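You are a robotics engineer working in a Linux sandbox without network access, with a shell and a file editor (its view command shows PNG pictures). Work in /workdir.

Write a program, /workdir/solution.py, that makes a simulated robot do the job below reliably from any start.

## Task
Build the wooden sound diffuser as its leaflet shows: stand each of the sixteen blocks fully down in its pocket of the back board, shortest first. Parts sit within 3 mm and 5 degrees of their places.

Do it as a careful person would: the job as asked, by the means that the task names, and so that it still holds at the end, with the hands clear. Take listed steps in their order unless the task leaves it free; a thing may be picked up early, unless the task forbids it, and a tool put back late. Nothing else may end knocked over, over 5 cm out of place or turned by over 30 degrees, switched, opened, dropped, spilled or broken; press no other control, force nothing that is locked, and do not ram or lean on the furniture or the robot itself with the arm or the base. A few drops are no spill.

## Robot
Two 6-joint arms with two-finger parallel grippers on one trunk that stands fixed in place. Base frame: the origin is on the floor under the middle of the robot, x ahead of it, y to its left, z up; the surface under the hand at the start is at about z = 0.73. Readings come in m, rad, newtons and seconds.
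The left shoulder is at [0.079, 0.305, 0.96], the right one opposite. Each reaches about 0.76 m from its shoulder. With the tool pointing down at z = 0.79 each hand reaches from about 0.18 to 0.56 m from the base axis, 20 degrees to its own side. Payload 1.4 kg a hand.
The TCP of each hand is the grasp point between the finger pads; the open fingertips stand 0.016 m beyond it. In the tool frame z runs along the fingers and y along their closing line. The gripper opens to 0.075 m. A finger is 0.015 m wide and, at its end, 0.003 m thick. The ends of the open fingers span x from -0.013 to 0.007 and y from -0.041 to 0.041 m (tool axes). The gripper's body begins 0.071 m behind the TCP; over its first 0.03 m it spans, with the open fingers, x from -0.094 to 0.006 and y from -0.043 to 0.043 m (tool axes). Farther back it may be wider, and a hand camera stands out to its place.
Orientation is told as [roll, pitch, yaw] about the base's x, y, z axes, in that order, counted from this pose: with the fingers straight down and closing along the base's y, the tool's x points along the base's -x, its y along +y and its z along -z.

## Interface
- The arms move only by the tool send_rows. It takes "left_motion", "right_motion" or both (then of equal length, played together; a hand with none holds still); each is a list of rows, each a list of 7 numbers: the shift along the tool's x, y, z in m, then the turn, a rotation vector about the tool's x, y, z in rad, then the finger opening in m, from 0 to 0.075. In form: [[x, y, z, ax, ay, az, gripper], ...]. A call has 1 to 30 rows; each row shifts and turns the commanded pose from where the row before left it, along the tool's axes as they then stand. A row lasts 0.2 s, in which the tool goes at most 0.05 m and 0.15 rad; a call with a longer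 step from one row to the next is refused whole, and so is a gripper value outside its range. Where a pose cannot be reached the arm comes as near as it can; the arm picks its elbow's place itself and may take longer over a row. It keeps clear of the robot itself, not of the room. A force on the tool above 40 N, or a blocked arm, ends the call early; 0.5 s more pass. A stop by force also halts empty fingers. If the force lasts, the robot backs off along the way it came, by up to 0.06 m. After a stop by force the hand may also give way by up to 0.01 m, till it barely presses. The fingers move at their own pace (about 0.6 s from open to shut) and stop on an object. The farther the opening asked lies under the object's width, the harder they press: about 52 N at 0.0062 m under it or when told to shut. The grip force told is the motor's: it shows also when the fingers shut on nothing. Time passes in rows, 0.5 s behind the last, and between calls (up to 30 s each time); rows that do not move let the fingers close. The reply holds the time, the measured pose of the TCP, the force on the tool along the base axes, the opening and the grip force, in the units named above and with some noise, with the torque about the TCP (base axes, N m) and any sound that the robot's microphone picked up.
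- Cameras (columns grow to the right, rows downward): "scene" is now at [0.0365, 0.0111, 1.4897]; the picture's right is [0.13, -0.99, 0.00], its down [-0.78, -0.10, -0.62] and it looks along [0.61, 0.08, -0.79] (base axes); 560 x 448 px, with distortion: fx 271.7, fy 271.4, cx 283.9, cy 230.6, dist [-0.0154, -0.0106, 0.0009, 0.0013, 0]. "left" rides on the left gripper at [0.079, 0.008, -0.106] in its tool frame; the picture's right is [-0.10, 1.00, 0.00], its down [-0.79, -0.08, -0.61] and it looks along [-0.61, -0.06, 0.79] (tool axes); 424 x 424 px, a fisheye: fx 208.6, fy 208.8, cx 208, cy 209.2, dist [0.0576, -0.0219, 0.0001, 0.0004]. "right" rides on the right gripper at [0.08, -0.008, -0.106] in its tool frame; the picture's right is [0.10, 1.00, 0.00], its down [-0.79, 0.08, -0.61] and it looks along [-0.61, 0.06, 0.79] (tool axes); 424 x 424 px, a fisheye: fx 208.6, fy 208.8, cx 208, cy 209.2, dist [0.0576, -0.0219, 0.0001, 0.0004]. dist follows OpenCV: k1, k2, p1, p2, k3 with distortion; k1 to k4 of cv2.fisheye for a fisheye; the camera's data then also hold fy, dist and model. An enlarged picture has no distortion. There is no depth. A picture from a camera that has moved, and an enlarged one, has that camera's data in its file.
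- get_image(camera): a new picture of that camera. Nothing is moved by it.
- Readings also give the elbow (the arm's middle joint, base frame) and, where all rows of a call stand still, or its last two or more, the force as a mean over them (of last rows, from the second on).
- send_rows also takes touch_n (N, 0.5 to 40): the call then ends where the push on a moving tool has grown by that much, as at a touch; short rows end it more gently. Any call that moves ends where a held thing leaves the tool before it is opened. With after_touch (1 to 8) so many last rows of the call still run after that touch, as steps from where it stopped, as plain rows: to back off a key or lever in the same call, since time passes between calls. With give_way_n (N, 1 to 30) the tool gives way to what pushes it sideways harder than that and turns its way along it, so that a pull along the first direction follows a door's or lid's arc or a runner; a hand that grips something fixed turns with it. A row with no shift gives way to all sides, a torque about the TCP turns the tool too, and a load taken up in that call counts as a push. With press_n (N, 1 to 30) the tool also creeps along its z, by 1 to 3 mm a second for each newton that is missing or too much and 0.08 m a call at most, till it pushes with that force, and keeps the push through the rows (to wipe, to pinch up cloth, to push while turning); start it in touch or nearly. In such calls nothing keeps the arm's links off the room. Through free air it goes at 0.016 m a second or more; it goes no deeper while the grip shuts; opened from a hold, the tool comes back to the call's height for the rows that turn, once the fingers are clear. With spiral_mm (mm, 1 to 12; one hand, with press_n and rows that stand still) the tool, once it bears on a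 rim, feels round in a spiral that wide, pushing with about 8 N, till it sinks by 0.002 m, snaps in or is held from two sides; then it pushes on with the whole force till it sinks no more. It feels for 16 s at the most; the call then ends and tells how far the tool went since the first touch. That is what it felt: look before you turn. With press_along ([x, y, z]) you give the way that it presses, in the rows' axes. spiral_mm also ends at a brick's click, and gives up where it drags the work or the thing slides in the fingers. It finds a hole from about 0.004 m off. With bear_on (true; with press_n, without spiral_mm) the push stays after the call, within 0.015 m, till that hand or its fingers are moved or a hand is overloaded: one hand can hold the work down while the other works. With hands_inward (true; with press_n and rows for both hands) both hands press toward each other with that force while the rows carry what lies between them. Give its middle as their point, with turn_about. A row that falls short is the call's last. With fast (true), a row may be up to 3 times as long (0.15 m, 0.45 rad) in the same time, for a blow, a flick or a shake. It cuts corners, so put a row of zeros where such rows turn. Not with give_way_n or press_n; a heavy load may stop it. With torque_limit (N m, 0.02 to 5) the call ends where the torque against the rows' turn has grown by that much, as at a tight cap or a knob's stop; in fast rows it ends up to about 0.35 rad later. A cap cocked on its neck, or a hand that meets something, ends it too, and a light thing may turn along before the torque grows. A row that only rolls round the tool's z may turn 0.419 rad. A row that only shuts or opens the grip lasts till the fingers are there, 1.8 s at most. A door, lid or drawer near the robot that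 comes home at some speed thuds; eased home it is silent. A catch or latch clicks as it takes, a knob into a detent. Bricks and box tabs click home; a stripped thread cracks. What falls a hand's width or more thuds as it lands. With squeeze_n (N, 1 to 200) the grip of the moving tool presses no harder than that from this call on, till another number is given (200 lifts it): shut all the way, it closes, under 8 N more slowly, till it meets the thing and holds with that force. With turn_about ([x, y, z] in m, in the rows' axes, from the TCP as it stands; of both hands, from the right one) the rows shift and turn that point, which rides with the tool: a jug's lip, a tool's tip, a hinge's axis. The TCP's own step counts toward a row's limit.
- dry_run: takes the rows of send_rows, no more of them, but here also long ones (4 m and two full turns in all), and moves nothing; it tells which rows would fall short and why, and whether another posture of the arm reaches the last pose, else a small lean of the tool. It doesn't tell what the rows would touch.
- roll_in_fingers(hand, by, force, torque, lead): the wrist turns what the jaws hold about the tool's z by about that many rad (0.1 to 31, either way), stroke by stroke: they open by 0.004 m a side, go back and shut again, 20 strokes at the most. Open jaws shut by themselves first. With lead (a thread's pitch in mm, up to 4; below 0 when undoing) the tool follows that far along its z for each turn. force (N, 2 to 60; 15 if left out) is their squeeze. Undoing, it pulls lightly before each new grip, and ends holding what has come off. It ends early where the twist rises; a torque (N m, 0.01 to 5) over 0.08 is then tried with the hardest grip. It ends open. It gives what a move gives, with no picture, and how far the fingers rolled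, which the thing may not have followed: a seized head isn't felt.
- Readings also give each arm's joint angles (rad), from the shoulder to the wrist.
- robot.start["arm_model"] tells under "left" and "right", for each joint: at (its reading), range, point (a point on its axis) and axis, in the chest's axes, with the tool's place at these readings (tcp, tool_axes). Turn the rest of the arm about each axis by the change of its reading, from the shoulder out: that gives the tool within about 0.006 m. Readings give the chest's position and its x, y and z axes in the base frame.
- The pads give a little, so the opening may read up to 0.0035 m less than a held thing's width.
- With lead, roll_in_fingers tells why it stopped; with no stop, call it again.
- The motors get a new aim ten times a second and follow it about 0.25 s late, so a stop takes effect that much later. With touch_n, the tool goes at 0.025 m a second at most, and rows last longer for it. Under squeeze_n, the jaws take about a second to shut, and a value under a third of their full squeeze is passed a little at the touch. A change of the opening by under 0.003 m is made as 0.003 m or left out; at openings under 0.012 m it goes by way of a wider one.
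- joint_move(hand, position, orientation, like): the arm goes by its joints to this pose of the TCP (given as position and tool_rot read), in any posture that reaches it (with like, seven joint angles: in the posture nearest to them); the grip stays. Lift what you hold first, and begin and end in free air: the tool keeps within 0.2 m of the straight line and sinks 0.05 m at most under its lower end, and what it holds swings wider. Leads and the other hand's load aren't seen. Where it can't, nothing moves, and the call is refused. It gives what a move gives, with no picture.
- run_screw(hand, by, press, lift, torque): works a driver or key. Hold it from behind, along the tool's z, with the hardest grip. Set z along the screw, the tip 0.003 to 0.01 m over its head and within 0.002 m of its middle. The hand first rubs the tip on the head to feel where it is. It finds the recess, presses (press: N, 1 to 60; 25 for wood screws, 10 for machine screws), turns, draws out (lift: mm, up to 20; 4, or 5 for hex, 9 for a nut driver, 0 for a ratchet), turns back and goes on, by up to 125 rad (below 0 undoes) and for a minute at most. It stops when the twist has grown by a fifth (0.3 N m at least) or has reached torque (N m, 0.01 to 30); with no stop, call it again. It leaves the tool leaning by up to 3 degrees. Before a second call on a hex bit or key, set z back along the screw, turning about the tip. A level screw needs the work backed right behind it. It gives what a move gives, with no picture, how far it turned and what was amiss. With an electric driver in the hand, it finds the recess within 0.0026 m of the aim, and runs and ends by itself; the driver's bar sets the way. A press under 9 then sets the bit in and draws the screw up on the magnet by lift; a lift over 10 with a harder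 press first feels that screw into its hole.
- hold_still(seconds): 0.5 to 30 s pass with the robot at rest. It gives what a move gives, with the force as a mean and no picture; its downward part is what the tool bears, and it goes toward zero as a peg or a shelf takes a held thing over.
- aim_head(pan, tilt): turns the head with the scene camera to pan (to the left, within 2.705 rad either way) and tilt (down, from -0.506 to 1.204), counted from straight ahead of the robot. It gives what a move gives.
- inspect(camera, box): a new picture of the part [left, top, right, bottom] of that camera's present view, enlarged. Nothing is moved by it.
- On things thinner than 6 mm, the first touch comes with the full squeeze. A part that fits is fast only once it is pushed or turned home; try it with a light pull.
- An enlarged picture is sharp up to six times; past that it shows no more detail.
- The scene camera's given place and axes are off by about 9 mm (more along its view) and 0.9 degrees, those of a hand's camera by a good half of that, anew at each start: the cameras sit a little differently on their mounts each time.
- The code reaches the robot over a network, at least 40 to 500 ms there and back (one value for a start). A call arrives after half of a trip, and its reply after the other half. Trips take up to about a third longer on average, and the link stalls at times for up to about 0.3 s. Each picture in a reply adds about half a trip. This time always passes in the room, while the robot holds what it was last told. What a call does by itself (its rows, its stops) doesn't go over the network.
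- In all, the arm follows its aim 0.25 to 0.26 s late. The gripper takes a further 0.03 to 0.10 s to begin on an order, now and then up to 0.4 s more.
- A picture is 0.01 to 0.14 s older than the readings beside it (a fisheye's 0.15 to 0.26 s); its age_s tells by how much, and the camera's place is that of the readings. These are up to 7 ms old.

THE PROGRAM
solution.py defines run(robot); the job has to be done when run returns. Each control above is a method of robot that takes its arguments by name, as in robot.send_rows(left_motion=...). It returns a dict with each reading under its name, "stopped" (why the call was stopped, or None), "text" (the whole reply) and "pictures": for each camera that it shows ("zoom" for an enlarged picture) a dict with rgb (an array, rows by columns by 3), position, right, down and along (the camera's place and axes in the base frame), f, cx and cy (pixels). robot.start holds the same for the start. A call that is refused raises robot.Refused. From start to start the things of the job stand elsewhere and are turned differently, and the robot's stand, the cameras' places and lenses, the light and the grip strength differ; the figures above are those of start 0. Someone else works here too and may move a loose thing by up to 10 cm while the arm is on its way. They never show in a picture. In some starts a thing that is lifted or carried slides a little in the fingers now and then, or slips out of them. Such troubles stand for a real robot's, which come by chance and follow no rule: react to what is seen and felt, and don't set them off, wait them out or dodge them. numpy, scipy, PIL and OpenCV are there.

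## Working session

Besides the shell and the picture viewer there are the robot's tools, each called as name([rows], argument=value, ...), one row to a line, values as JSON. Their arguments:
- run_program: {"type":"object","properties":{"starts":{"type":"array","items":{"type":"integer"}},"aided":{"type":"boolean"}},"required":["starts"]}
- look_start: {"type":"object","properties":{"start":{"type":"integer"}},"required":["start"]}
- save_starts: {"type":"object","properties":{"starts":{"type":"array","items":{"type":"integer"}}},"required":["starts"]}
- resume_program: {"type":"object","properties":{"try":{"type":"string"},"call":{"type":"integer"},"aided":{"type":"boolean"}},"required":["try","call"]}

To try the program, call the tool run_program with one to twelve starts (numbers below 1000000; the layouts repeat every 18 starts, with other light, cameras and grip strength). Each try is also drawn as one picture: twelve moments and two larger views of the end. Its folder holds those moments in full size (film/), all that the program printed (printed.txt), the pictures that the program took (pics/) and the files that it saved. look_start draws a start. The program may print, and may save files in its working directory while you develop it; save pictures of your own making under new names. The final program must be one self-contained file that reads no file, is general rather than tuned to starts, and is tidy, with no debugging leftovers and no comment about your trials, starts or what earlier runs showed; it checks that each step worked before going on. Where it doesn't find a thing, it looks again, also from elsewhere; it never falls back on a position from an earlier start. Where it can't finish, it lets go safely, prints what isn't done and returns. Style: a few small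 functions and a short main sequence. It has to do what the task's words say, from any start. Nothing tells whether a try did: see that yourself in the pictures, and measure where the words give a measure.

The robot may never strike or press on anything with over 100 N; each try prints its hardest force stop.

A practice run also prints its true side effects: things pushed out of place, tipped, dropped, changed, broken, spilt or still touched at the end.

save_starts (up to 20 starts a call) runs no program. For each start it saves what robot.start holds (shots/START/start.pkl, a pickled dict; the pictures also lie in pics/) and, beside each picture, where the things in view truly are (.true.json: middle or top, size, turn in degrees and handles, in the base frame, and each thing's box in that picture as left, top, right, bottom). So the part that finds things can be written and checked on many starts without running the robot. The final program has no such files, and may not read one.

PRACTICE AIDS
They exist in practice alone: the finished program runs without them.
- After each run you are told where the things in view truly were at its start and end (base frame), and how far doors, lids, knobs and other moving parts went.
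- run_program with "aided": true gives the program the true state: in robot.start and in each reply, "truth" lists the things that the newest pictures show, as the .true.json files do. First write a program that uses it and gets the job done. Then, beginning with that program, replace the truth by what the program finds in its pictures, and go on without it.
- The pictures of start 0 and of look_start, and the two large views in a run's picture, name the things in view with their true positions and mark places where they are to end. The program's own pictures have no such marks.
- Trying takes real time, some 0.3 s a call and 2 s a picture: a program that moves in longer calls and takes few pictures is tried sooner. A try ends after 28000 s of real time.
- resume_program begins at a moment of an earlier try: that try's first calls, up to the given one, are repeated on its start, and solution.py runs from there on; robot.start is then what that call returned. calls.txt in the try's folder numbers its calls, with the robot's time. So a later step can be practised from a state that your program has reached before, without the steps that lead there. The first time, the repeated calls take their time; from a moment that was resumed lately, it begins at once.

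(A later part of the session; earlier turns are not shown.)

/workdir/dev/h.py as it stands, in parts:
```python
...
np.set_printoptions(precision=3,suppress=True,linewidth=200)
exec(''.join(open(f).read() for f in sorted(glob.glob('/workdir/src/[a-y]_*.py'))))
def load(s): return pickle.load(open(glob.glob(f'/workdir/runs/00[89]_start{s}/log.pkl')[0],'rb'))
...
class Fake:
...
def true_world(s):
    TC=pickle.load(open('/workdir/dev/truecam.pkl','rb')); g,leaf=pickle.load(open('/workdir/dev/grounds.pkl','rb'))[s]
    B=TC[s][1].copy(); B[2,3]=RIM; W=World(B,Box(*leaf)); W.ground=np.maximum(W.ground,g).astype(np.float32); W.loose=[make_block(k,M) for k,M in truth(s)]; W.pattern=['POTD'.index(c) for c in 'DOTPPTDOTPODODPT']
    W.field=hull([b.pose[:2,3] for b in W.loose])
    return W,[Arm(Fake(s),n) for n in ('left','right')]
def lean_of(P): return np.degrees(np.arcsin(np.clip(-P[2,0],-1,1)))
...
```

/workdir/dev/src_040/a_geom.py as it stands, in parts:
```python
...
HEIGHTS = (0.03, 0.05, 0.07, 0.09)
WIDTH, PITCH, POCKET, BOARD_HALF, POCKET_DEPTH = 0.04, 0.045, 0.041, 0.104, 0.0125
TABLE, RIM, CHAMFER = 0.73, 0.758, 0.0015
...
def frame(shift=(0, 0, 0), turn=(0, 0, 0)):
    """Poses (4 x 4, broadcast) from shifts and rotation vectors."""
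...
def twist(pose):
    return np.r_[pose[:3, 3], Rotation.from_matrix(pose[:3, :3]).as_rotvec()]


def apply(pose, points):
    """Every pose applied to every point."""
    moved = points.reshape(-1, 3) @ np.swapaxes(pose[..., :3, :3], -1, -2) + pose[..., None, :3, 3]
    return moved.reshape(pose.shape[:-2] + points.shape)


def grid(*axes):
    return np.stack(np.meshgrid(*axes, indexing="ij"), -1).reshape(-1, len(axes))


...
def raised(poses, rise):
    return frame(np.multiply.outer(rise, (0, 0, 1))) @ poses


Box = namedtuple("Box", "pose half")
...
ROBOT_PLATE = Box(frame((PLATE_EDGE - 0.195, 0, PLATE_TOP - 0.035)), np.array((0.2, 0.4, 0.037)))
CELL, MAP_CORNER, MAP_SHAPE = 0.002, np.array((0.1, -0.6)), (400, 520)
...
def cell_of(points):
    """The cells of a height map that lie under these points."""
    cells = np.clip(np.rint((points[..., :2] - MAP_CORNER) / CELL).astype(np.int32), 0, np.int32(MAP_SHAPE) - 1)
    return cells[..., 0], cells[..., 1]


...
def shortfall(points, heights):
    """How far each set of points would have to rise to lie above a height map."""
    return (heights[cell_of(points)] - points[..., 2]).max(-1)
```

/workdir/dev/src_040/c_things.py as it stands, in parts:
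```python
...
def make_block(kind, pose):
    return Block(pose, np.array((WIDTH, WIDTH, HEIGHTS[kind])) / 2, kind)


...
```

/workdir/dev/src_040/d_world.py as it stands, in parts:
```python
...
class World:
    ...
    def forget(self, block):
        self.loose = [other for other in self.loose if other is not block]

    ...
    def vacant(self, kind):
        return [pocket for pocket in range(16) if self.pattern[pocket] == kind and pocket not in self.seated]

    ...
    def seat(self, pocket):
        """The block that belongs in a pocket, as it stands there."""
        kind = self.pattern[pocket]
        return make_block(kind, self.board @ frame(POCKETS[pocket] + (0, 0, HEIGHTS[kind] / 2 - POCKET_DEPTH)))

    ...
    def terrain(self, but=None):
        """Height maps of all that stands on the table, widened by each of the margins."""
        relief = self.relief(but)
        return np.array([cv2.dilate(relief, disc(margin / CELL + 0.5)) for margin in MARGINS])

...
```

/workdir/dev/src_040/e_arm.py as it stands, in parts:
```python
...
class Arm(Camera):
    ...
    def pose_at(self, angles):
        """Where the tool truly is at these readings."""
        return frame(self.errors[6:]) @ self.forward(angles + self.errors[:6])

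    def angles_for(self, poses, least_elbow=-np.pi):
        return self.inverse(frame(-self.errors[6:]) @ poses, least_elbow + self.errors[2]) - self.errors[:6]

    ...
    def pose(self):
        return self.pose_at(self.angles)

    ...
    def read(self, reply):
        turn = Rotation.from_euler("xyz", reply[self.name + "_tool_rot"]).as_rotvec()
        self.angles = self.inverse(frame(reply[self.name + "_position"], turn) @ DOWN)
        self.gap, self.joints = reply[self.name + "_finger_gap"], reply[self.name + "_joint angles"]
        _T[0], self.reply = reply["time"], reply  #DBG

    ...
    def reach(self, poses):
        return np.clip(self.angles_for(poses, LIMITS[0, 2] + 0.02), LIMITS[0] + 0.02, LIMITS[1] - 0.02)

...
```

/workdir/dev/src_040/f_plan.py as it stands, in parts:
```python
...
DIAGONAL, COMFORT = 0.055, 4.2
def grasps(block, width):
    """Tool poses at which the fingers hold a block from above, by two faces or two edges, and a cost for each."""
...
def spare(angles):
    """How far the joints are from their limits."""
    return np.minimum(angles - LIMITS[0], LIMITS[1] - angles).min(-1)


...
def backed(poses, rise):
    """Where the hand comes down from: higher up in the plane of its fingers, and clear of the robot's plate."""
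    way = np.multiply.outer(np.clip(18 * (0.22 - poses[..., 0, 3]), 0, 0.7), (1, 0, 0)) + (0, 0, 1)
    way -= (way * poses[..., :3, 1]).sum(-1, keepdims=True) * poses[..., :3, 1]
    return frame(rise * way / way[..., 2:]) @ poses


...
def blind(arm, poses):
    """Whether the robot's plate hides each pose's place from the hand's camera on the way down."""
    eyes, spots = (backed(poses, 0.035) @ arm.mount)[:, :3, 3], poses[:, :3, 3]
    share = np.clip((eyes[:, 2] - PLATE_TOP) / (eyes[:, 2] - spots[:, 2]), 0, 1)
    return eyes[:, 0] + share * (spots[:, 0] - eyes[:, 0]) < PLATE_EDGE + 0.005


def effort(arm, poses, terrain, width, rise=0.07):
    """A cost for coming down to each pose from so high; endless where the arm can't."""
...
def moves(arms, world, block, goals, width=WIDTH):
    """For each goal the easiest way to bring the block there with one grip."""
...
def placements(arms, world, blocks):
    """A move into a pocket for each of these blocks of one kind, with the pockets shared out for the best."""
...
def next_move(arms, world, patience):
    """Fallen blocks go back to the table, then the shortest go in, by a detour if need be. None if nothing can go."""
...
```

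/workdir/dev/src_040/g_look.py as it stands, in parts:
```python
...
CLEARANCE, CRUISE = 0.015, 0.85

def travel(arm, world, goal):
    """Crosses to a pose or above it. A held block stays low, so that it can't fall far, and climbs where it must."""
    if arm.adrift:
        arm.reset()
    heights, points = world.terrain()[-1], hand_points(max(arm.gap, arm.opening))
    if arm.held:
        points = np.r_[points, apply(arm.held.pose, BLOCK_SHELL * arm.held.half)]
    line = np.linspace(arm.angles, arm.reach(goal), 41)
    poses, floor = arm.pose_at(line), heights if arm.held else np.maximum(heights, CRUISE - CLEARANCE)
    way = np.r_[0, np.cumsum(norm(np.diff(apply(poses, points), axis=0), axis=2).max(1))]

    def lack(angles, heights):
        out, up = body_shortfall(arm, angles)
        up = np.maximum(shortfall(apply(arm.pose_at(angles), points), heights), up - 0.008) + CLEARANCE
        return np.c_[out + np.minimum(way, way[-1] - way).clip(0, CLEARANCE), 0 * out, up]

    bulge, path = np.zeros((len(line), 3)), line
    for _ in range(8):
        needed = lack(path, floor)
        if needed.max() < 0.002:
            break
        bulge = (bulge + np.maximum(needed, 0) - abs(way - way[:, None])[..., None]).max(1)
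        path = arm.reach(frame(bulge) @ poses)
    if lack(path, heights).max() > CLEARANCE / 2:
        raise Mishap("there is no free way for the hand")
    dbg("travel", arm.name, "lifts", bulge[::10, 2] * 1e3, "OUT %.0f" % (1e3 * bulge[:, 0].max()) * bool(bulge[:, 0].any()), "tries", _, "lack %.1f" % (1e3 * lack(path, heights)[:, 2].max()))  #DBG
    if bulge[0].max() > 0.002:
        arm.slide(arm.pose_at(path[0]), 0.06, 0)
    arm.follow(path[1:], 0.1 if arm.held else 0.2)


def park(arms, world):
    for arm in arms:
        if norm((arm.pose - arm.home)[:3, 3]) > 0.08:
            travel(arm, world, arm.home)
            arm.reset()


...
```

View /workdir/dev/z.png

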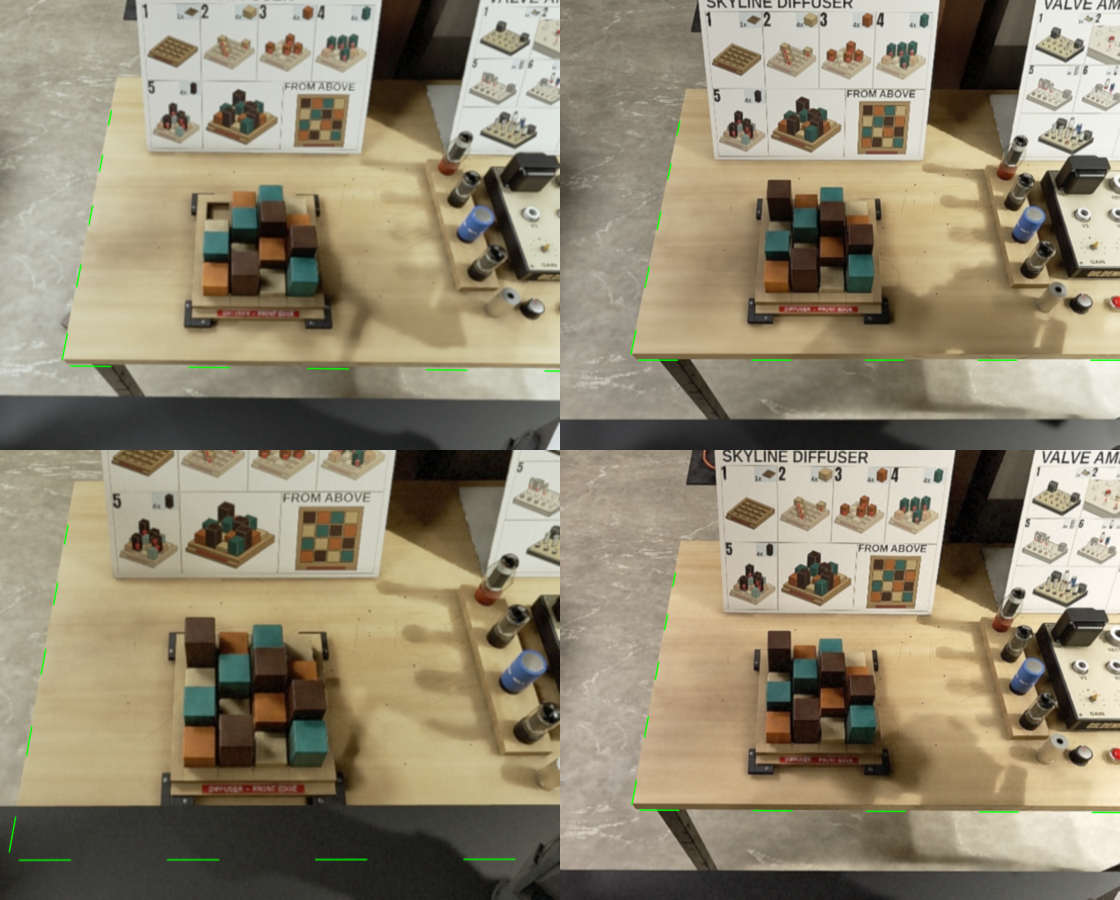

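```bash
cd /workdir/dev; cat > drop.py <<'E'
from h import *
import mujoco,os
if os.environ.get('PATCH'): exec(open(os.environ['PATCH']).read())
class Sim(Arm):
    def reset(s): pass
    def follow(s,corners,speed,rest=2): s.log+=[s.angles,*np.array(corners)]; s.angles=np.array(corners)[-1]
def q(P): x=Rotation.from_matrix(P[:3,:3]).as_quat(); return np.r_[x[3],x[:3]]
def S(v): return ' '.join('%.5f'%x for x in v)
def model(W,block):
    b=W.board[:3,3]; g=lambda B,n='': f'<geom {n} type="box" pos="{S(B.pose[:3,3])}" quat="{S(q(B.pose))}" size="{S(B.half)}"/>'
    x=g(Box(frame((b[0]-.185+.4,b[1]+.3-.7,TABLE-.1)),np.array((.4,.7,.1))))+g(W.slab)+g(W.leaflet)+g(ROBOT_PLATE)+''.join(g(s) for s in W.seated.values())
    hi=(W.ground-W.bare)>.02; G=np.where(hi,W.ground,0); n=0
    for i in range(0,400,8):
        for j in range(0,520,8):
            if hi[i:i+8,j:j+8].mean()>.5:
                z=np.median(G[i:i+8,j:j+8][hi[i:i+8,j:j+8]]); c=MAP_CORNER+CELL*np.array((i+4,j+4))
                if -.45<c[1]-b[1]<-.25 and abs(c[0]-b[0])<.25: x+=g(Box(frame((*c,(z+TABLE)/2)),np.array((.008,.008,(z-TABLE)/2))),f'name="c{n}"'); n+=1
    for B in [block]+W.loose: x+=f'<body pos="{S(B.pose[:3,3])}" quat="{S(q(B.pose))}"><freejoint/><geom type="box" size="{S(B.half-.0005)}" density="500"/></body>'
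    m=mujoco.MjModel.from_xml_string(f'<mujoco><option timestep="0.002" cone="elliptic"/><default><geom friction="0.5" solref="0.006 0.6"/></default><worldbody>{x}</worldbody></mujoco>')
    return m,np.array([m.geom(i).name.startswith('c') for i in range(m.ngeom)])
rng=np.random.default_rng(0)
def drops(W,block,poses,n=24):
    steps=np.array([twist(s) for s in inv(poses[:-1])@poses[1:]]); t=np.r_[0,np.cumsum(np.maximum(norm(steps[:,:3],axis=1),.3*norm(steps[:,3:],axis=1))+1e-9)]/.1
    m,clutter=model(W,block); d=mujoco.MjData(m); out=[]
    for at in (np.arange(n)+.5)/n*t[-1]:
        i=np.searchsorted(t,at)-1; P=poses[i]@frame(*np.split(steps[i]*(at-t[i])/(t[i+1]-t[i]),2)); v=(poses[i+1]-poses[i])[:3,3]/(t[i+1]-t[i])
        mujoco.mj_resetData(m,d); P=P@frame(rng.normal(0,.002,3),rng.normal(0,.06,3)); d.qpos[:7]=np.r_[P[:3,3],q(P)]; d.qvel[:6]=np.r_[v+rng.normal(0,.03,3),rng.normal(0,1.5,3)]; hit=0
        for k in range(60):
            mujoco.mj_step(m,d,10); hit|=bool(d.ncon and clutter[d.contact.geom].any())
            Z=d.qpos.reshape(-1,7)
            if Z[:,2].min()<.68 or k>12 and abs(d.qvel).max()<.02: break
        out.append((Z[:,2].min()<.72,hit,Z[0,0]<.175 and Z[0,2]>.72))
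    return t[-1],np.mean(out,0)
if __name__=='__main__':
  for s in map(int,sys.argv[1:]):
    W,_=true_world(s); arms=[Sim(Fake(s),n) for n in ('left','right')]; out=[]; rel=0; R=[]
    if 'init' in globals(): init(W)
    for a in arms: a.log=[]; a.angles=a.reach(a.home)
    while W.loose:
        m=next_move(arms,W,rel<4); a=m.arm; a.opening=a.gap=.056
        travel(a,W,backed(m.block.pose@m.grasp,.05))
        W.forget(m.block); a.held=m.block._replace(pose=inv(m.grasp)); a.angles=a.reach(backed(m.block.pose@m.grasp,.03)); a.opening=0; a.gap=.039; a.log=[]
        travel(a,W,raised(m.goal@m.grasp,.0345 if m.pocket is not None else .02))
        T,r=drops(W,m.block,a.pose_at(np.array(a.log))@a.held.pose); R.append((T,*r))
        if r.sum()>.1: out.append('%s%s(%.2f,%.2f):%d/%d/%d'%('potd'[m.block.kind],'*'*(m.pocket is None),*(m.block.pose-W.board)[:2,3],*(r*100)))
        a.held=None; a.angles=a.reach(backed(m.goal@m.grasp,.04)); a.opening=a.gap=.056
        if m.pocket is None: rel+=1; W.loose.append(m.block._replace(pose=m.goal))
        else: rel=0; W.seated[m.pocket]=W.seat(m.pocket)
        park(arms,W)
    R=np.array(R); print(s,len(R),'%.0f'%R[:,0].sum(),*('%.1f'%x for x in 100*R[:,0]@R[:,1:]/R[:,0].sum()),' '.join(out),flush=True)
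E
time ./c1all drop.py | tee drop0.txt; awk '{n+=$2;t+=$3;a+=$4;b+=$5;c+=$6} END{print n,t/NR,a/NR,b/NR,c/NR}' drop0.txt
```

```text
0 17 56 2.1 0.0 0.0 t(-0.12,0.17):12/0/0
1 17 55 1.4 0.0 0.0 d(-0.06,0.17):16/0/0
2 16 60 2.0 0.0 0.2 d(-0.15,0.17):20/0/0
3 19 57 2.3 0.0 0.0 d(0.00,0.22):20/0/0
4 18 56 0.0 0.2 0.0 
5 16 62 2.9 0.0 0.0 d(-0.14,0.16):16/0/0 d(0.03,0.26):16/0/0
6 18 58 0.2 0.0 0.0 
7 17 50 1.0 0.0 0.0 d(-0.08,0.19):12/0/0
8 18 68 1.9 0.7 0.3 t(-0.13,-0.32):0/8/4 d(-0.02,0.20):16/0/0
9 18 52 1.5 0.0 0.0 d(-0.02,0.24):16/0/0
10 16 65 0.8 0.3 0.1 d(0.00,0.25):16/0/0
11 17 61 2.1 0.0 0.0 d*(0.07,0.25):12/0/0 d(-0.05,0.17):12/0/0
12 16 64 0.3 0.0 0.2 
13 22 94 2.3 0.6 0.0 t(0.02,0.17):20/0/0 d(-0.13,0.17):20/0/0
14 18 64 1.4 0.0 0.4 d(-0.01,0.16):29/0/0
15 16 52 0.0 0.0 0.6 
16 17 57 1.0 0.0 0.0 d(0.01,0.18):16/0/0
17 17 59 0.0 0.0 0.0 
313 60.5556 1.28889 0.1 0.1
real	1m35.990s
user	2m54.203s
sys	0m0.978s
```

```bash
cd /workdir/runs; for r in 022_start62 023_start84 028_start107 028_start109 028_start96 031_start130 031_start166 033_start171 033_start187 035_start400 035_start408; do echo "== $r"; n=$(grep -n "held thing left" $r/dbg.txt | head -1 | cut -d: -f1); head -$n $r/dbg.txt | grep -E "MOVE" | tail -1 | cut -c1-110; head -$n $r/dbg.txt | grep -E "travel" | tail -1 | cut -c1-80; sed -n ${n}p $r/dbg.txt | cut -c1-50;  tail -n +$n $r/dbg.txt | grep -E "FOUND" | head -1 | cut -c1-100; done
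```

```text
== 022_start62
790 p147 MOVE dark left 13 0.8 [0.34 0.2  0.77] lean 15  [ 0.35 -0.03]
803 p150 travel left lifts [26.15 64.92 58.24 51.17 50.5 ] tries 1 lack -15.0
806 p150 MISHAP stopped in row 1 (left hand): the 
== 023_start84
630 p113 MOVE teal left 15 0.8 [0.37 0.14 0.76] lean 15  [ 0.29 -0.12]
644 p116 travel left lifts [ 0.   50.24 56.49 32.93 30.5 ] tries 1 lack -15.0
649 p116 MISHAP stopped in row 9 (left hand): the 
1113 p198 FOUND dark [ 0.34 -0.13  0.79] [0.25 0.3  0.92]
== 028_start107
926 p214 MOVE dark right 6 0.9 [ 0.25 -0.24  0.77] lean 10  [ 0.34 -0.07]
926 p214 travel right lifts [0. 0. 0. 0. 0.] tries 0 lack -36.1
938 p216 MISHAP stopped in row 6 (right hand): the
945 p218 FOUND dark [ 0.25 -0.24  0.77] [-0.  0.  1.]
== 028_start109
463 p95 MOVE orange left None 2.9 [ 0.49 -0.01  0.78] lean -25  [0.45 0.19]
463 p95 travel left lifts [ 0.    0.    0.    0.   21.24] tries 1 lack -34.0
482 p97 MISHAP stopped in row 7 (left hand): the h
539 p117 FOUND orange [ 0.49 -0.01  0.77] [0.76 0.01 0.65]
== 028_start96
487 p119 MOVE orange right 12 2.9 [0.3  0.19 0.75] lean 35  [0.3  0.02]
487 p119 travel right lifts [ 0.    0.    0.    0.   33.71] tries 1 lack -30.0
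505 p121 MISHAP stopped in row 7 (right hand): the
516 p123 FOUND orange [0.31 0.21 0.76] [0. 0. 1.]
== 031_start130
610 p147 MOVE orange right None 15.3 [ 0.18 -0.36  0.75] lean -2  [ 0.48 -0.2 ]
620 p149 travel right lifts [83.85 42.23  1.31  0.    0.  ]  tries 1 lack 0.0
623 p149 MISHAP stopped in row 4 (right hand): the
== 031_start166
671 p145 MOVE orange right 12 14.2 [ 0.18 -0.37  0.75] lean -2  [0.25 0.03]
684 p147 travel right lifts [84.59 41.8  11.16  0.    0.  ]  tries 1 lack 0.0
686 p147 MISHAP stopped in row 4 (right hand): the
== 033_start171
821 p188 MOVE dark left 13 0.8 [0.45 0.21 0.77] lean 15  [ 0.4  -0.02]
835 p191 travel left lifts [ 0.    0.   50.89 54.96 50.5 ]  tries 1 lack 0.0
840 p191 MISHAP stopped in row 10 (left hand): the
849 p194 FOUND dark [0.43 0.1  0.76] [0.92 0.   0.39]
== 033_start187
804 p151 MOVE teal right 2 1.1 [ 0.3  -0.22  0.76] lean 15  [ 0.49 -0.07]
804 p151 travel right lifts [ 0.    0.    0.    0.   13.87]  tries 1 lack -35.0
821 p153 MISHAP stopped in row 7 (right hand): the
831 p156 FOUND teal [ 0.29 -0.23  0.76] [-0. -0.  1.]
== 035_start400
605 p112 MOVE dark right None 11.7 [ 0.25 -0.34  0.77] lean 10  [ 0.29 -0.22]
605 p112 travel right lifts [0.   0.   0.   0.   3.91]  tries 1 lack -15.0
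623 p114 MISHAP stopped in row 7 (right hand): the
632 p116 FOUND dark [ 0.26 -0.34  0.78] [-0.  0.  1.]
== 035_start408
319 p75 MOVE orange left 1 0.8 [0.5  0.12 0.75] lean 15  [ 0.44 -0.03]
335 p78 travel left lifts [ 0.   10.78  5.4  15.34 10.5 ]  tries 1 lack 0.0
339 p78 MISHAP stopped in row 9 (left hand): the h
353 p82 FOUND orange [0.44 0.12 0.75] [-0.  1. -0.]
```

```bash
cd /workdir/dev; sed -i 's/friction="0.5" solref="0.006 0.6"/friction="{os.environ.get("MU",0.5)}" solref="{os.environ.get("SR","0.006 0.6")}"/' drop.py; python --version; cat > dsum <<'E'
#!/bin/bash
./c1all drop.py > drop_last.txt; awk '{n+=$2;t+=$3;a+=$4;b+=$5;c+=$6} END{print NR,"moves",n,"time",t/NR,"floor",a/NR,"clutter",b/NR,"plate",c/NR}' drop_last.txt
E
chmod +x dsum; MU=0.9 ./dsum; MU=0.3 ./dsum; MU=0.6 SR="0.006 0.3" ./dsum;  MU=0.8 SR="0.01 1" ./dsum
```

```text
Python 3.13.15
18 moves 313 time 60.5556 floor 1.20556 clutter 0.2 plate 0.0444444
18 moves 313 time 60.5556 floor 1.37222 clutter 0.0611111 plate 0.15
20 moves 313 time 54.5 floor 3.31 clutter 0.2 plate 0.12
18 moves 313 time 60.5556 floor 0.85 clutter 0.0666667 plate 0.0277778
```

```bash
cd /workdir/dev; sed -i 's/awk .{n+=/awk '"'"'$1~\/^[0-9]+$\/{k++;n+=/; s/NR/k/g' dsum; cat dsum; grep -n -A4 "^def shortfall" ../src/a_geom.py
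cat > pv1.py <<'E'
_nm=next_move
def climb(world,move):
    line=np.linspace(move.block.pose[:3,3],move.goal[:3,3],30)
    tops=world.terrain(move.block)[-1][cell_of(line[:,None]+grid((-.02,0,.02),(-.02,0,.02),[0]))].max(1)
    return ((tops-TABLE)*np.clip(norm((line-world.board[:3,3])[:,:2],axis=1)/.1-1,0,1)).max()
def next_move(arms, world, patience):
    due = [block for block in world.loose if block.kind == world.due()]
    options = [move for move in placements(arms, world, due) if move.arm] if due else []
    if not options or patience and min(map(cost_of, options)) > COMFORT: return _nm(arms,world,patience)
    return min([m for m in options if m.cost<COMFORT] or options,key=lambda m:m.cost+20*climb(world,m))
E
python - <<'E'
src=open('../src/g_look.py').read(); t=src[src.index('def travel'):src.index('def park')]
t=t.replace("    bulge, path = np.zeros((len(line), 3)), line\n","""    if arm.held:
        across = np.cross((poses[-1] - poses[0])[:3, 3], (0, 0, 1)); across /= norm(across) + 1e-9
        bows = np.multiply.outer(np.outer((0, -.03, .03, -.06, .06, -.09, .09), np.sin(np.linspace(0, np.pi, 41)) ** 0.7), across)
        def toil(bow):
            bowed = frame(bow) @ poses
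            lifts = (np.maximum(shortfall(apply(bowed, points), heights) + CLEARANCE, 0) - abs(way - way[:, None])).max(1)
            spots = (bowed @ arm.held.pose)[:, :3, 3]
            inner = cv2.distanceTransform(world.field, cv2.DIST_L2, 5)[cell_of(spots)] * CELL
            drop = spots[:, 2] + lifts - HEIGHTS[arm.held.kind] / 2 - TABLE
            return (drop * np.exp(-inner / 0.08)).mean() * (1 + 2 * abs(bow).max()) + (spare(arm.angles_for(bowed)).min() < 0.03) * (abs(bow).max() > 0)
        poses = frame(min(bows, key=toil)) @ poses
        line = arm.reach(poses)
    bulge, path = np.zeros((len(line), 3)), line
""")
open('pv2.py','w').write(t)
E
cat pv1.py pv2.py > pv12.py
export MU=0.6 SR="0.006 0.3"; ./dsum; PATCH=pv1.py ./dsum; PATCH=pv2.py ./dsum; PATCH=pv12.py ./dsum
```

```text
#!/bin/bash
./c1all drop.py > drop_last.txt; awk '$1~/^[0-9]+$/{k++;n+=$2;t+=$3;a+=$4;b+=$5;c+=$6} END{print k,"moves",n,"time",t/k,"floor",a/k,"clutter",b/k,"plate",c/k}' drop_last.txt
114:def shortfall(points, heights):
115-    """How far each set of points would have to rise to lie above a height map."""
116-    return (heights[cell_of(points)] - points[..., 2]).max(-1)
18 moves 313 time 60.5556 floor 3.67778 clutter 0.222222 plate 0.133333
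18 moves 313 time 61.5556 floor 3.56667 clutter 0.166667 plate 0.266667
18 moves 313 time 61.8333 floor 2.86667 clutter 0.266667 plate 0.161111
18 moves 313 time 62.7778 floor 2.88889 clutter 0.255556 plate 0.277778
```

```bash
cd /workdir/dev; cat > d590.py <<'E'
from drop import *
import drop
W,_=true_world(14); arms=[Sim(Fake(14),n) for n in ('left','right')]
for p in range(16):
    if W.pattern[p]<3: W.seated[p]=W.seat(p)
W.loose=[b for b in W.loose if b.kind==3]
for m in placements(arms,W,W.loose): print(m.block.pose[:2,3],m.pocket,'%.2f'%m.cost)
b=min(W.loose,key=lambda b:norm(b.pose[:2,3]-(.425,.201)))
for p in W.vacant(3):
    m=moves(arms[:1],W,b,[W.seat(p).pose])[0]; a=m.arm; V=copy.copy(W); V.forget(b)
    a.held=m.block._replace(pose=inv(m.grasp)); a.angles=a.reach(backed(m.block.pose@m.grasp,.03)); a.opening=0; a.gap=.039; a.log=[]
    travel(a,V,raised(m.goal@m.grasp,.0345)); P=a.pose_at(np.array(a.log))@a.held.pose
    steps=np.array([twist(s) for s in inv(P[:-1])@P[1:]]); t=np.r_[0,np.cumsum(np.maximum(norm(steps[:,:3],axis=1),.3*norm(steps[:,3:],axis=1))+1e-9)]/.1
    out=[]
    for r in range(1,14):
        i=min(np.searchsorted(t,r*.2-.1),len(P)-1); out.append('%d[%.2f,%.0f]:%.0f'%(r,P[i,1,3],1e3*(P[i,2,3]-.775),100*drops(V,b,P[i-1:i+1],30)[1][0]))
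    print(p,'%.2f'%m.cost,*out)
E
MU=0.6 SR="0.006 0.3" python d590.py; MU=0.6 python d590.py
```

```text
[ 0.5   -0.286] 6 0.93
[0.425 0.201] 0 0.98
[0.407 0.116] 13 0.81
[ 0.557 -0.222] 11 0.88
0 0.98 1[0.19,44]:20 2[0.19,59]:33 3[0.18,82]:10 4[0.17,98]:27 5[0.16,106]:13 6[0.15,105]:7 7[0.14,105]:13 8[0.13,104]:0 9[0.11,104]:3 10[0.10,103]:3 11[0.09,78]:0 12[0.08,61]:3 13[0.07,61]:0
6 1.44 1[0.20,43]:20 2[0.20,64]:33 3[0.19,79]:33 4[0.18,96]:23 5[0.17,105]:17 6[0.15,105]:7 7[0.13,105]:0 8[0.11,105]:0 9[0.09,105]:10 10[0.07,98]:3 11[0.05,83]:3 12[0.04,92]:0 13[0.03,101]:0
11 1.40 1[0.20,42]:33 2[0.20,66]:33 3[0.19,85]:23 4[0.18,95]:13 5[0.16,105]:20 6[0.15,105]:3 7[0.12,105]:13 8[0.11,105]:0 9[0.08,105]:10 10[0.07,105]:3 11[0.05,100]:0 12[0.03,101]:0 13[0.01,101]:0
13 0.80 1[0.20,45]:17 2[0.20,67]:23 3[0.20,82]:27 4[0.18,97]:17 5[0.17,105]:40 6[0.15,105]:10 7[0.13,105]:0 8[0.11,105]:3 9[0.09,105]:7 10[0.07,105]:7 11[0.05,101]:17 12[0.03,101]:20 13[0.02,101]:77
[ 0.5   -0.286] 6 0.93
[0.425 0.201] 0 0.98
[0.407 0.116] 13 0.81
[ 0.557 -0.222] 11 0.88
0 0.98 1[0.19,44]:7 2[0.19,59]:7 3[0.18,82]:10 4[0.17,98]:10 5[0.16,106]:3 6[0.15,105]:0 7[0.14,105]:0 8[0.13,104]:0 9[0.11,104]:0 10[0.10,103]:0 11[0.09,78]:0 12[0.08,61]:0 13[0.07,61]:3
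6 1.44 1[0.20,43]:7 2[0.20,64]:23 3[0.19,79]:7 4[0.18,96]:10 5[0.17,105]:0 6[0.15,105]:0 7[0.13,105]:0 8[0.11,105]:0 9[0.09,105]:0 10[0.07,98]:0 11[0.05,83]:0 12[0.04,92]:0 13[0.03,101]:0
11 1.40 1[0.20,42]:10 2[0.20,66]:17 3[0.19,85]:7 4[0.18,95]:3 5[0.16,105]:0 6[0.15,105]:0 7[0.12,105]:0 8[0.11,105]:0 9[0.08,105]:0 10[0.07,105]:0 11[0.05,100]:0 12[0.03,101]:0 13[0.01,101]:0
13 0.80 1[0.20,45]:10 2[0.20,67]:17 3[0.20,82]:7 4[0.18,97]:13 5[0.17,105]:7 6[0.15,105]:0 7[0.13,105]:0 8[0.11,105]:0 9[0.09,105]:0 10[0.07,105]:0 11[0.05,101]:0 12[0.03,101]:23 13[0.02,101]:93WARNING: Nan, Inf or huge value in QACC at DOF 4. The simulation is unstable. Time = 0.8640.
```

```bash
cd /workdir/dev; python - <<'E'
s=open('drop.py').read()
s=s.replace('timestep="0.002" cone="elliptic"','timestep="0.001"').replace("mujoco.mj_step(m,d,10); hit|=","mujoco.mj_step(m,d,20); vmax=max(vmax,norm(d.qvel[:2])); hit|=").replace("hit=0\n","hit=vmax=0\n").replace("        out.append((Z","        if vmax<1.2: out.append((Z").replace("np.mean(out,0)","np.mean(out or [(0,0,0)],0)")
open('drop.py','w').write(s)
E
MU=0.6 SR="0.006 0.3" python d590.py | tail -4; MU=0.6 SR="0.008 0.6" python d590.py | tail -4;  export MU=0.6 SR="0.006 0.3"; ./dsum; cut -c1-170 drop_last.txt
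```

```text
0 0.98 1[0.19,44]:27 2[0.19,59]:30 3[0.18,82]:20 4[0.17,98]:23 5[0.16,106]:7 6[0.15,105]:7 7[0.14,105]:3 8[0.13,104]:0 9[0.11,104]:0 10[0.10,103]:0 11[0.09,78]:0 12[0.08,61]:0 13[0.07,61]:0
6 1.44 1[0.20,43]:17 2[0.20,64]:37 3[0.19,79]:33 4[0.18,96]:20 5[0.17,105]:7 6[0.15,105]:0 7[0.13,105]:0 8[0.11,105]:0 9[0.09,105]:0 10[0.07,98]:0 11[0.05,83]:0 12[0.04,92]:0 13[0.03,101]:0
11 1.40 1[0.20,42]:27 2[0.20,66]:27 3[0.19,85]:10 4[0.18,95]:10 5[0.16,105]:3 6[0.15,105]:3 7[0.12,105]:0 8[0.11,105]:0 9[0.08,105]:0 10[0.07,105]:0 11[0.05,100]:0 12[0.03,101]:0 13[0.01,101]:0
13 0.80 1[0.20,45]:23 2[0.20,67]:27 3[0.20,82]:17 4[0.18,97]:17 5[0.17,105]:23 6[0.15,105]:0 7[0.13,105]:0 8[0.11,105]:0 9[0.09,105]:0 10[0.07,105]:3 11[0.05,101]:7 12[0.03,101]:33 13[0.02,101]:90
0 0.98 1[0.19,44]:0 2[0.19,59]:7 3[0.18,82]:13 4[0.17,98]:13 5[0.16,106]:7 6[0.15,105]:0 7[0.14,105]:0 8[0.13,104]:0 9[0.11,104]:0 10[0.10,103]:0 11[0.09,78]:0 12[0.08,61]:0 13[0.07,61]:0
6 1.44 1[0.20,43]:3 2[0.20,64]:17 3[0.19,79]:13 4[0.18,96]:10 5[0.17,105]:0 6[0.15,105]:0 7[0.13,105]:0 8[0.11,105]:0 9[0.09,105]:0 10[0.07,98]:0 11[0.05,83]:0 12[0.04,92]:0 13[0.03,101]:0
11 1.40 1[0.20,42]:3 2[0.20,66]:20 3[0.19,85]:7 4[0.18,95]:3 5[0.16,105]:0 6[0.15,105]:0 7[0.12,105]:0 8[0.11,105]:0 9[0.08,105]:0 10[0.07,105]:0 11[0.05,100]:0 12[0.03,101]:0 13[0.01,101]:0
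13 0.80 1[0.20,45]:3 2[0.20,67]:17 3[0.20,82]:7 4[0.18,97]:17 5[0.17,105]:3 6[0.15,105]:0 7[0.13,105]:0 8[0.11,105]:0 9[0.09,105]:0 10[0.07,105]:0 11[0.05,101]:0 12[0.03,101]:23 13[0.02,101]:87
18 moves 313 time 60.5556 floor 2.62222 clutter 0.0944444 plate 0.105556
0 17 56 3.4 0.0 0.0 o(-0.09,0.27):16/0/0 t(0.07,0.26):12/0/0 d(0.14,0.17):16/0/0
1 17 55 2.1 0.0 0.0 t(-0.12,0.17):16/0/0 d(-0.06,0.17):16/0/0
2 16 60 2.5 0.0 0.0 d(-0.15,0.17):25/0/0
3 19 57 2.9 0.0 0.0 d(0.00,0.22):25/0/0
4 18 56 0.0 0.2 0.9 d(-0.09,0.19):0/0/12
5 16 62 4.1 0.0 0.0 d(-0.14,0.16):33/0/0 d(0.03,0.26):20/0/0
6 18 58 1.4 0.0 0.0 d(0.01,0.24):16/0/0
7 17 50 1.5 0.0 0.0 o(0.10,0.25):12/0/0
8 18 68 3.4 0.3 0.0 d(-0.02,0.20):29/0/0
9 18 52 2.4 0.0 0.0 d*(-0.07,0.24):16/0/0 d(-0.02,0.24):25/0/0
10 16 65 1.0 0.0 0.0 d(0.00,0.25):16/0/0
11 17 61 6.3 0.0 0.0 d*(0.07,0.25):25/0/0 t(-0.02,0.26):12/0/0 d(-0.05,0.17):37/0/0
12 16 64 2.4 0.0 0.0 d(-0.05,0.17):12/0/0
13 22 94 6.9 0.3 0.0 t*(0.01,0.25):16/0/0 t(0.02,0.17):25/0/0 d(-0.13,0.17):50/0/0
14 18 64 1.6 0.4 0.0 d(-0.01,0.16):16/0/0
15 16 52 0.2 0.0 0.9 d(-0.12,0.18):4/0/8
16 17 57 5.1 0.5 0.0 o(-0.13,0.17):29/0/0 d(0.01,0.18):16/0/0
17 17 59 0.0 0.0 0.1 
```

```bash
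cd /workdir/dev; python - <<'E'
src=open('../src/g_look.py').read(); t=src[src.index('def travel'):src.index('def park')]
open('pv5.py','w').write(t.replace("- abs(way - way[:, None])[..., None]","- (2.5 if arm.held else 1)*abs(way - way[:, None])[..., None]"))
open('pv25.py','w').write(open('pv12.py').read().replace("- abs(way - way[:, None])","- (2.5 if arm.held else 1)*abs(way - way[:, None])"))
E
sed -i 's/n=24/n=40/' drop.py; export MU=0.6 SR="0.006 0.3"; ./dsum; PATCH=pv1.py ./dsum; PATCH=pv5.py ./dsum
```

```text
18 moves 313 time 60.5556 floor 2.47222 clutter 0.266667 plate 0.0777778
Still running in the background as job /tmp/bash_jobs.1000/dc972a982df7 (pid 13881).
```

```bash
cd /workdir/dev; export MU=0.6 SR="0.006 0.3"; PATCH=pv2.py ./dsum; PATCH=pv25.py ./dsum
```

```text
12 moves 194 time 58.6667 floor 1.99167 clutter 0.166667 plate 0.025
Still running in the background as job /tmp/bash_jobs.1000/35c05bbba353 (pid 13914).
```

```bash
for j in dc972a982df7 35c05bbba353; do echo "== $j rc=$(cat /tmp/bash_jobs.1000/$j/rc 2>/dev/null)"; cat /tmp/bash_jobs.1000/$j/stdout /tmp/bash_jobs.1000/$j/stderr 2>/dev/null; done; ps aux | grep -c "[d]rop.py"; cd /workdir; cmp solution.py dev/final_040.py && echo "solution.py = final_040"; diff -rq src dev/src_040 && echo "src = src_040"
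```

```text
== dc972a982df7 rc=0
18 moves 313 time 60.5556 floor 2.47222 clutter 0.266667 plate 0.0777778
7 moves 120 time 57.5714 floor 2.4 clutter 0.171429 plate 0.0714286
5 moves 86 time 60.8 floor 2.46 clutter 0 plate 0.28
== 35c05bbba353 rc=0
12 moves 194 time 58.6667 floor 1.99167 clutter 0.166667 plate 0.025
19 moves 329 time 65.4211 floor 1.7 clutter 0.0526316 plate 0.168421
0
solution.py = final_040
src = src_040
```

```bash
cd /workdir/dev; cat > dsum <<'E'
#!/bin/bash
# dsum NAME... : one drop-model run per patch file, each into its own output
export OMP_NUM_THREADS=1
for p in "$@"; do PATCH=$p.py python drop.py $(seq 0 17) > drop_$p.txt 2>&1
awk -v p=$p '$1~/^[0-9]+$/{k++;n+=$2;t+=$3;a+=$4;b+=$5;c+=$6} END{print p,k,"layouts; moves",n,"time",t/k,"floor",a/k,"clutter",b/k,"plate",c/k}' drop_$p.txt; done
E
mkdir -p frozen && cp ../src/*.py frozen/ && sed 's#/workdir/src/#/workdir/dev/frozen/#' h.py > hf.py && sed -i '1s/.*/from hf import */' drop.py
(MU=0.6 SR="0.006 0.3" nohup ./dsum pv1 pv5 pv2 pv25 > dsum_out.txt 2>&1 &)
cat > u1.py <<'E'
from h import *
W,arms=true_world(17)
W.loose=[b for b in W.loose if b.kind>0 and norm(b.pose[:2,3]-(.259,.134))>.01]
for x,yaw in ((.159,5),(.159,25),(.159,45),(.17,5),(.17,25),(.17,45),(.18,5),(.18,25),(.18,45),(.19,45),(.15,5)):
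  for kind in (0,1):
    b=make_block(kind,frame((x,.159,TABLE+HEIGHTS[kind]/2),(0,0,np.radians(yaw)))); out=[]
    for width in (WIDTH,DIAGONAL):
        holds,base=grasps(b,width); P=b.pose@holds
        for a in arms:
            c=base+effort(a,P,W.terrain(),width)
            for i in np.argsort(c)[:2]:
                if np.isfinite(c[i]): out.append('%s%s %.1f lean%.0f yaw%.0f tcp(%.3f,%.3f) %s'%(a.name[0],'D'*(width>WIDTH),c[i],lean_of(P[i]),np.degrees(np.arctan2(-P[i][1,0],-P[i][0,0])),P[i][0,3],P[i][2,3],'blind'*int(blind(a,P[i][None])[0])))
    print(x,yaw,kind,' | '.join(out[:4]))
E
python u1.py
```

```text
0.159 5 0 l 2.2 lean-25 yaw5 tcp(0.171,0.754)  | l 2.3 lean-25 yaw5 tcp(0.171,0.764) 
0.159 5 1 l 2.2 lean-25 yaw5 tcp(0.171,0.774)  | l 3.0 lean-35 yaw5 tcp(0.173,0.774) 
0.159 25 0 l 3.4 lean-40 yaw25 tcp(0.172,0.753)  | l 4.0 lean-45 yaw25 tcp(0.172,0.763) 
0.159 25 1 
0.159 45 0 lD 4.5 lean-35 yaw0 tcp(0.164,0.754)  | lD 4.6 lean-35 yaw0 tcp(0.164,0.764) 
0.159 45 1 lD 4.5 lean-35 yaw0 tcp(0.164,0.774)  | lD 4.9 lean-40 yaw-0 tcp(0.164,0.773) 
0.17 5 0 l 1.7 lean-25 yaw5 tcp(0.173,0.754)  | l 1.8 lean-25 yaw5 tcp(0.173,0.764) 
0.17 5 1 l 1.6 lean-15 yaw5 tcp(0.181,0.774)  | l 1.7 lean-25 yaw5 tcp(0.173,0.774) 
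0.17 25 0 l 2.2 lean-25 yaw25 tcp(0.181,0.754)  | l 2.3 lean-25 yaw25 tcp(0.181,0.764)  | lD 8.4 lean-35 yaw-20 tcp(0.174,0.764)  | rD 8.4 lean-35 yaw-20 tcp(0.174,0.764) 
0.17 25 1 l 3.0 lean-35 yaw25 tcp(0.182,0.774)  | l 3.4 lean-40 yaw25 tcp(0.183,0.773)  | lD 8.8 lean-40 yaw-20 tcp(0.175,0.773)  | rD 8.7 lean-40 yaw-20 tcp(0.175,0.773) 
0.17 45 0 lD 3.7 lean-25 yaw0 tcp(0.173,0.754)  | lD 3.8 lean-25 yaw0 tcp(0.173,0.764) 
0.17 45 1 lD 3.7 lean-25 yaw0 tcp(0.173,0.774)  | lD 3.8 lean-25 yaw0 tcp(0.173,0.784) 
0.18 5 0 l 1.6 lean-15 yaw5 tcp(0.191,0.754)  | l 1.7 lean-25 yaw5 tcp(0.183,0.754) 
0.18 5 1 l 1.1 lean-15 yaw5 tcp(0.182,0.774)  | l 1.2 lean-15 yaw5 tcp(0.182,0.784)  | r 7.2 lean4 yaw5 tcp(0.188,0.773) blind | r 7.5 lean4 yaw5 tcp(0.188,0.783) blind
0.18 25 0 l 1.6 lean-15 yaw25 tcp(0.190,0.754)  | l 1.7 lean-25 yaw25 tcp(0.183,0.754)  | lD 3.8 lean-25 yaw-20 tcp(0.183,0.764)  | lD 4.4 lean-25 yaw-20 tcp(0.183,0.754) 
0.18 25 1 l 1.6 lean-15 yaw25 tcp(0.190,0.774)  | l 1.7 lean-25 yaw25 tcp(0.183,0.774)  | lD 3.7 lean-25 yaw-20 tcp(0.183,0.774)  | lD 3.8 lean-25 yaw-20 tcp(0.183,0.784) 
0.18 45 0 l 4.0 lean-45 yaw45 tcp(0.190,0.763)  | lD 3.7 lean-25 yaw0 tcp(0.183,0.754)  | lD 3.8 lean-25 yaw0 tcp(0.183,0.764)  | rD 9.0 lean-2 yaw-0 tcp(0.180,0.762) blind
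0.18 45 1 lD 3.1 lean-15 yaw0 tcp(0.182,0.774)  | lD 3.2 lean-15 yaw0 tcp(0.182,0.784)  | rD 8.6 lean4 yaw-0 tcp(0.179,0.773) blind | rD 8.8 lean4 yaw-0 tcp(0.179,0.783) blind
0.19 45 0 l 2.2 lean-25 yaw45 tcp(0.199,0.754)  | l 2.3 lean-25 yaw45 tcp(0.199,0.764)  | r 2.4 lean-25 yaw-45 tcp(0.199,0.764)  | r 3.0 lean-25 yaw-45 tcp(0.199,0.754) 
0.19 45 1 l 2.2 lean-25 yaw45 tcp(0.199,0.774)  | l 2.2 lean-25 yaw-45 tcp(0.199,0.774)  | r 2.3 lean-25 yaw-45 tcp(0.199,0.774)  | r 2.4 lean-25 yaw-45 tcp(0.199,0.784) 
0.15 5 0 l 3.0 lean-35 yaw5 tcp(0.164,0.754)  | l 3.1 lean-35 yaw5 tcp(0.164,0.764) 
0.15 5 1 
```

```bash
cd /workdir/dev; sed -n 60,190p ../src/b_view.py; sed -n 1,30p ../src/c_things.py | head -5; grep -n "^LIKELY\|SURE.*=" ../src/*.py; grep -n -A8 "^def balance" ../src/*.py
```

```text
    def scan(self, edges, poses, blur, weights=1.0, boxes=()):
        """How well the picture's edges run along the model's, for each of many poses."""
        gx, gy = (cv2.Sobel(self.tone, -1, *order, scale=0.125) for order in ((1, 0), (0, 1)))
        field = np.dstack([(gx * gx - gy * gy).sum(2), (2 * gx * gy).sum(2)])
        field /= (gx * gx + gy * gy).sum(2, keepdims=True) + 0.15
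        field = cv2.GaussianBlur(self.blank(field, boxes), (0, 0), blur * self.scale(poses[:, :3, 3].mean(0)))
        scores = []
        for part in np.array_split(poses, len(poses) * len(edges) // 200000 + 1):
            ends = self.pixels(apply(part, edges))
            along = (ends[:, :, 1] - ends[:, :, 0]) @ (1, 1j) + 1e-6
            scores.append(-(self.sample(field, ends.mean(2)) @ (1, 1j) * along.conj() / along).real)
        return (np.concatenate(scores) * weights).mean(1)

    def measure(self, edges, signs, reach):
        """The normal of each piece of edge, the nearest edge in the picture and its strength."""
        ends = self.pixels(edges)
        along = ends[:, 1] - ends[:, 0]
        normal = along[:, ::-1] * (-1, 1) / (norm(along, axis=1, keepdims=True) + 1e-9)
        steps = np.arange(-int(reach) - 3, int(reach) + 4)
        line = ends[:, None, 0] + np.linspace(0, 1, 7)[:, None] * along[:, None]
        profile = self.sample(self.tone, line[:, :, None] + steps[:, None] * normal[:, None, None]).mean(1)
        slope = profile[:, 2:] - profile[:, :-2]
        strength = norm(slope, axis=2) * np.where(slope.sum(2) * signs[:, None] >= 0, 1, 0.1)
        before, middle, after, steps = strength[:, :-2], strength[:, 1:-1], strength[:, 2:], steps[2:-2]
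        merit = ((middle >= before) & (middle > after)) * np.minimum(middle, 1.5 + 0.2 * middle)
        best = np.arange(len(edges)), (merit * np.exp(-1.4 * (steps / reach) ** 2)).argmax(1)
        bend = np.minimum(before + after - 2 * middle, -1e-6)
        offset = steps[best[1]] + np.clip(0.5 * (before - after) / bend, -0.5, 0.5)[best]
        return normal, ends.mean(1) + offset[:, None] * normal, merit[best]

    def fit(self, edges, pose, slack, reach, signs=0):
        """Draws the model's edges onto the picture's. Gives its pose and which of the pieces agree."""
        if not len(edges):
            return pose, np.zeros(0, bool)
        guess, middles, prior = pose, edges.mean(1), np.diag(1 / np.square(slack))
        for span in np.geomspace(max(reach * self.scale(apply(pose, middles.mean(0))), 2), 2, 5):
            normal, target, strength = self.measure(apply(pose, edges), signs + np.zeros(len(edges)), span)
            for _ in range(3):
                to_camera = inv(self.pose) @ pose
                seen = apply(to_camera, middles)
                miss = ((target - self.pixels(apply(pose, middles))) * normal).sum(1)
                rate = np.c_[normal, -(normal * seen[:, :2]).sum(1) / seen[:, 2]] * self.focal / seen[:, 2:]
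                rate = rate @ to_camera[:3, :3]
                rate = np.c_[rate, np.cross(middles, rate)]
                weight = np.minimum(strength, 1) ** 2 / ((span / 4) ** 2 + miss ** 2 / 2)
                step = np.linalg.solve(rate.T * weight @ rate + prior,
                                       rate.T @ (weight * miss) + prior @ twist(inv(pose) @ guess))
                pose = pose @ frame(step[:3], step[3:])
        return pose, (abs(miss) < 0.8 + 0.0003 * self.focal / seen[:, 2]) & (strength > 0.35)

    def locate(self, edges, poses, slack, reach, signs=0, boxes=()):
        """The pose in which a model fits best, from a coarse set of poses, and its share of agreeing edges."""
        fits = []
        for pose in poses[np.argsort(-self.scan(edges, poses, reach / 3))[:6]]:
            shown = self.shows(apply(pose, edges), boxes).all(1)
            pose, agree = self.fit(edges[shown], pose, slack, reach, (signs + np.zeros(len(edges)))[shown])
            fits.append((pose, agree.sum() / max(len(agree), len(edges) / 2)))
        return max(fits, key=lambda fit: fit[1])

    def register(self, edges, signs, centre, spread):
        """Corrects the camera's pose by edges whose place is known, if the picture bears them out."""
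        if len(edges) < 12:
            return False
        shifts = np.linspace(-spread, spread, 2 * int(spread / 0.003) + 1)
        poses = frame(centre + grid(shifts, shifts, (-spread / 2, 0, spread / 2)))
        pose, score = self.locate(edges - centre, poses, np.repeat((0.004, 0.012), 3), min(spread, 0.006), signs)
        self.score = score  #DBG
        if score > 0.4:
            self.pose = frame(centre) @ inv(pose) @ self.pose
        return score > 0.4


class Camera:
    """A camera whose pose is known as its eye."""

    def __init__(self, robot, name):
        self.robot, self.name, self.lens, self.gains = robot, name, robot.start["pictures"][name], 1

    def picture(self, target, size):
        """An enlarged picture, so many pixels to each side of a point."""
        x, y, z = apply(inv(self.eye), np.array(target))
        spread = 1 / z if self.name == "scene" else np.arctan2(np.hypot(x, y), z) / np.hypot(x, y)
        middle = (self.lens["cx"], self.lens["cy"]) + self.lens["f"] * spread * np.array((x, y))
        full = np.array(self.lens["rgb"].shape[1::-1])
        half = size * full / full[0]
        middle = np.clip(middle, half, full - half)
        reply = self.robot.inspect(camera=self.name, box=[int(edge) for edge in np.r_[middle - half, middle + half]])
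        keep(self.name, reply)  #DBG
        view = View(reply["pictures"]["zoom"], self.gains)
        view.pose = self.eye
        view.n = _N[0]  #DBG
        return view

    def boxes(self):
        return []

    def close_up(self, target):
        return self.picture(target, np.clip(0.11 * self.lens["f"] / norm(target - self.eye[:3, 3]), 48, 150))


class Head(Camera):
    def __init__(self, robot):
        super().__init__(robot, "scene")
        self.eye = None

    def aim(self, pan, tilt):
        self.robot.aim_head(pan=pan, tilt=tilt)
        self.eye = View(self.robot.get_image(camera="scene")["pictures"]["scene"]).pose


def placings(xs, ys, z, yaws):
    return (frame(grid(xs, ys, [z]))[:, None] @ yawed(yaws)).reshape(-1, 4, 4)


# ---------------------------------------------------------------- board and leaflet in pictures

WOOD = np.array((140, 115, 76))
../src/c_things.py:70:DOUBTFUL, LIKELY, SURE = 0.42, 0.67, 0.8  # scores of a sighting
../src/c_things.py:18:def balance(view, board):
../src/c_things.py-19-    """The gains that give the board's border its usual colour."""
../src/c_things.py-20-    border = apply(board, pieces(square(0, 0.096), 12).mean(1))
../src/c_things.py-21-    return WOOD / np.median(view.colours(border[view.shows(border)]), axis=0)
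../src/c_things.py-22-
../src/c_things.py-23-
../src/c_things.py-24-def find_board(view, near, spread, yaws):
../src/c_things.py-25-    """The board's pose in the picture, or None."""
../src/c_things.py-26-    xs, ys = (np.arange(-spread, spread, 0.009) + middle for middle in near)
```

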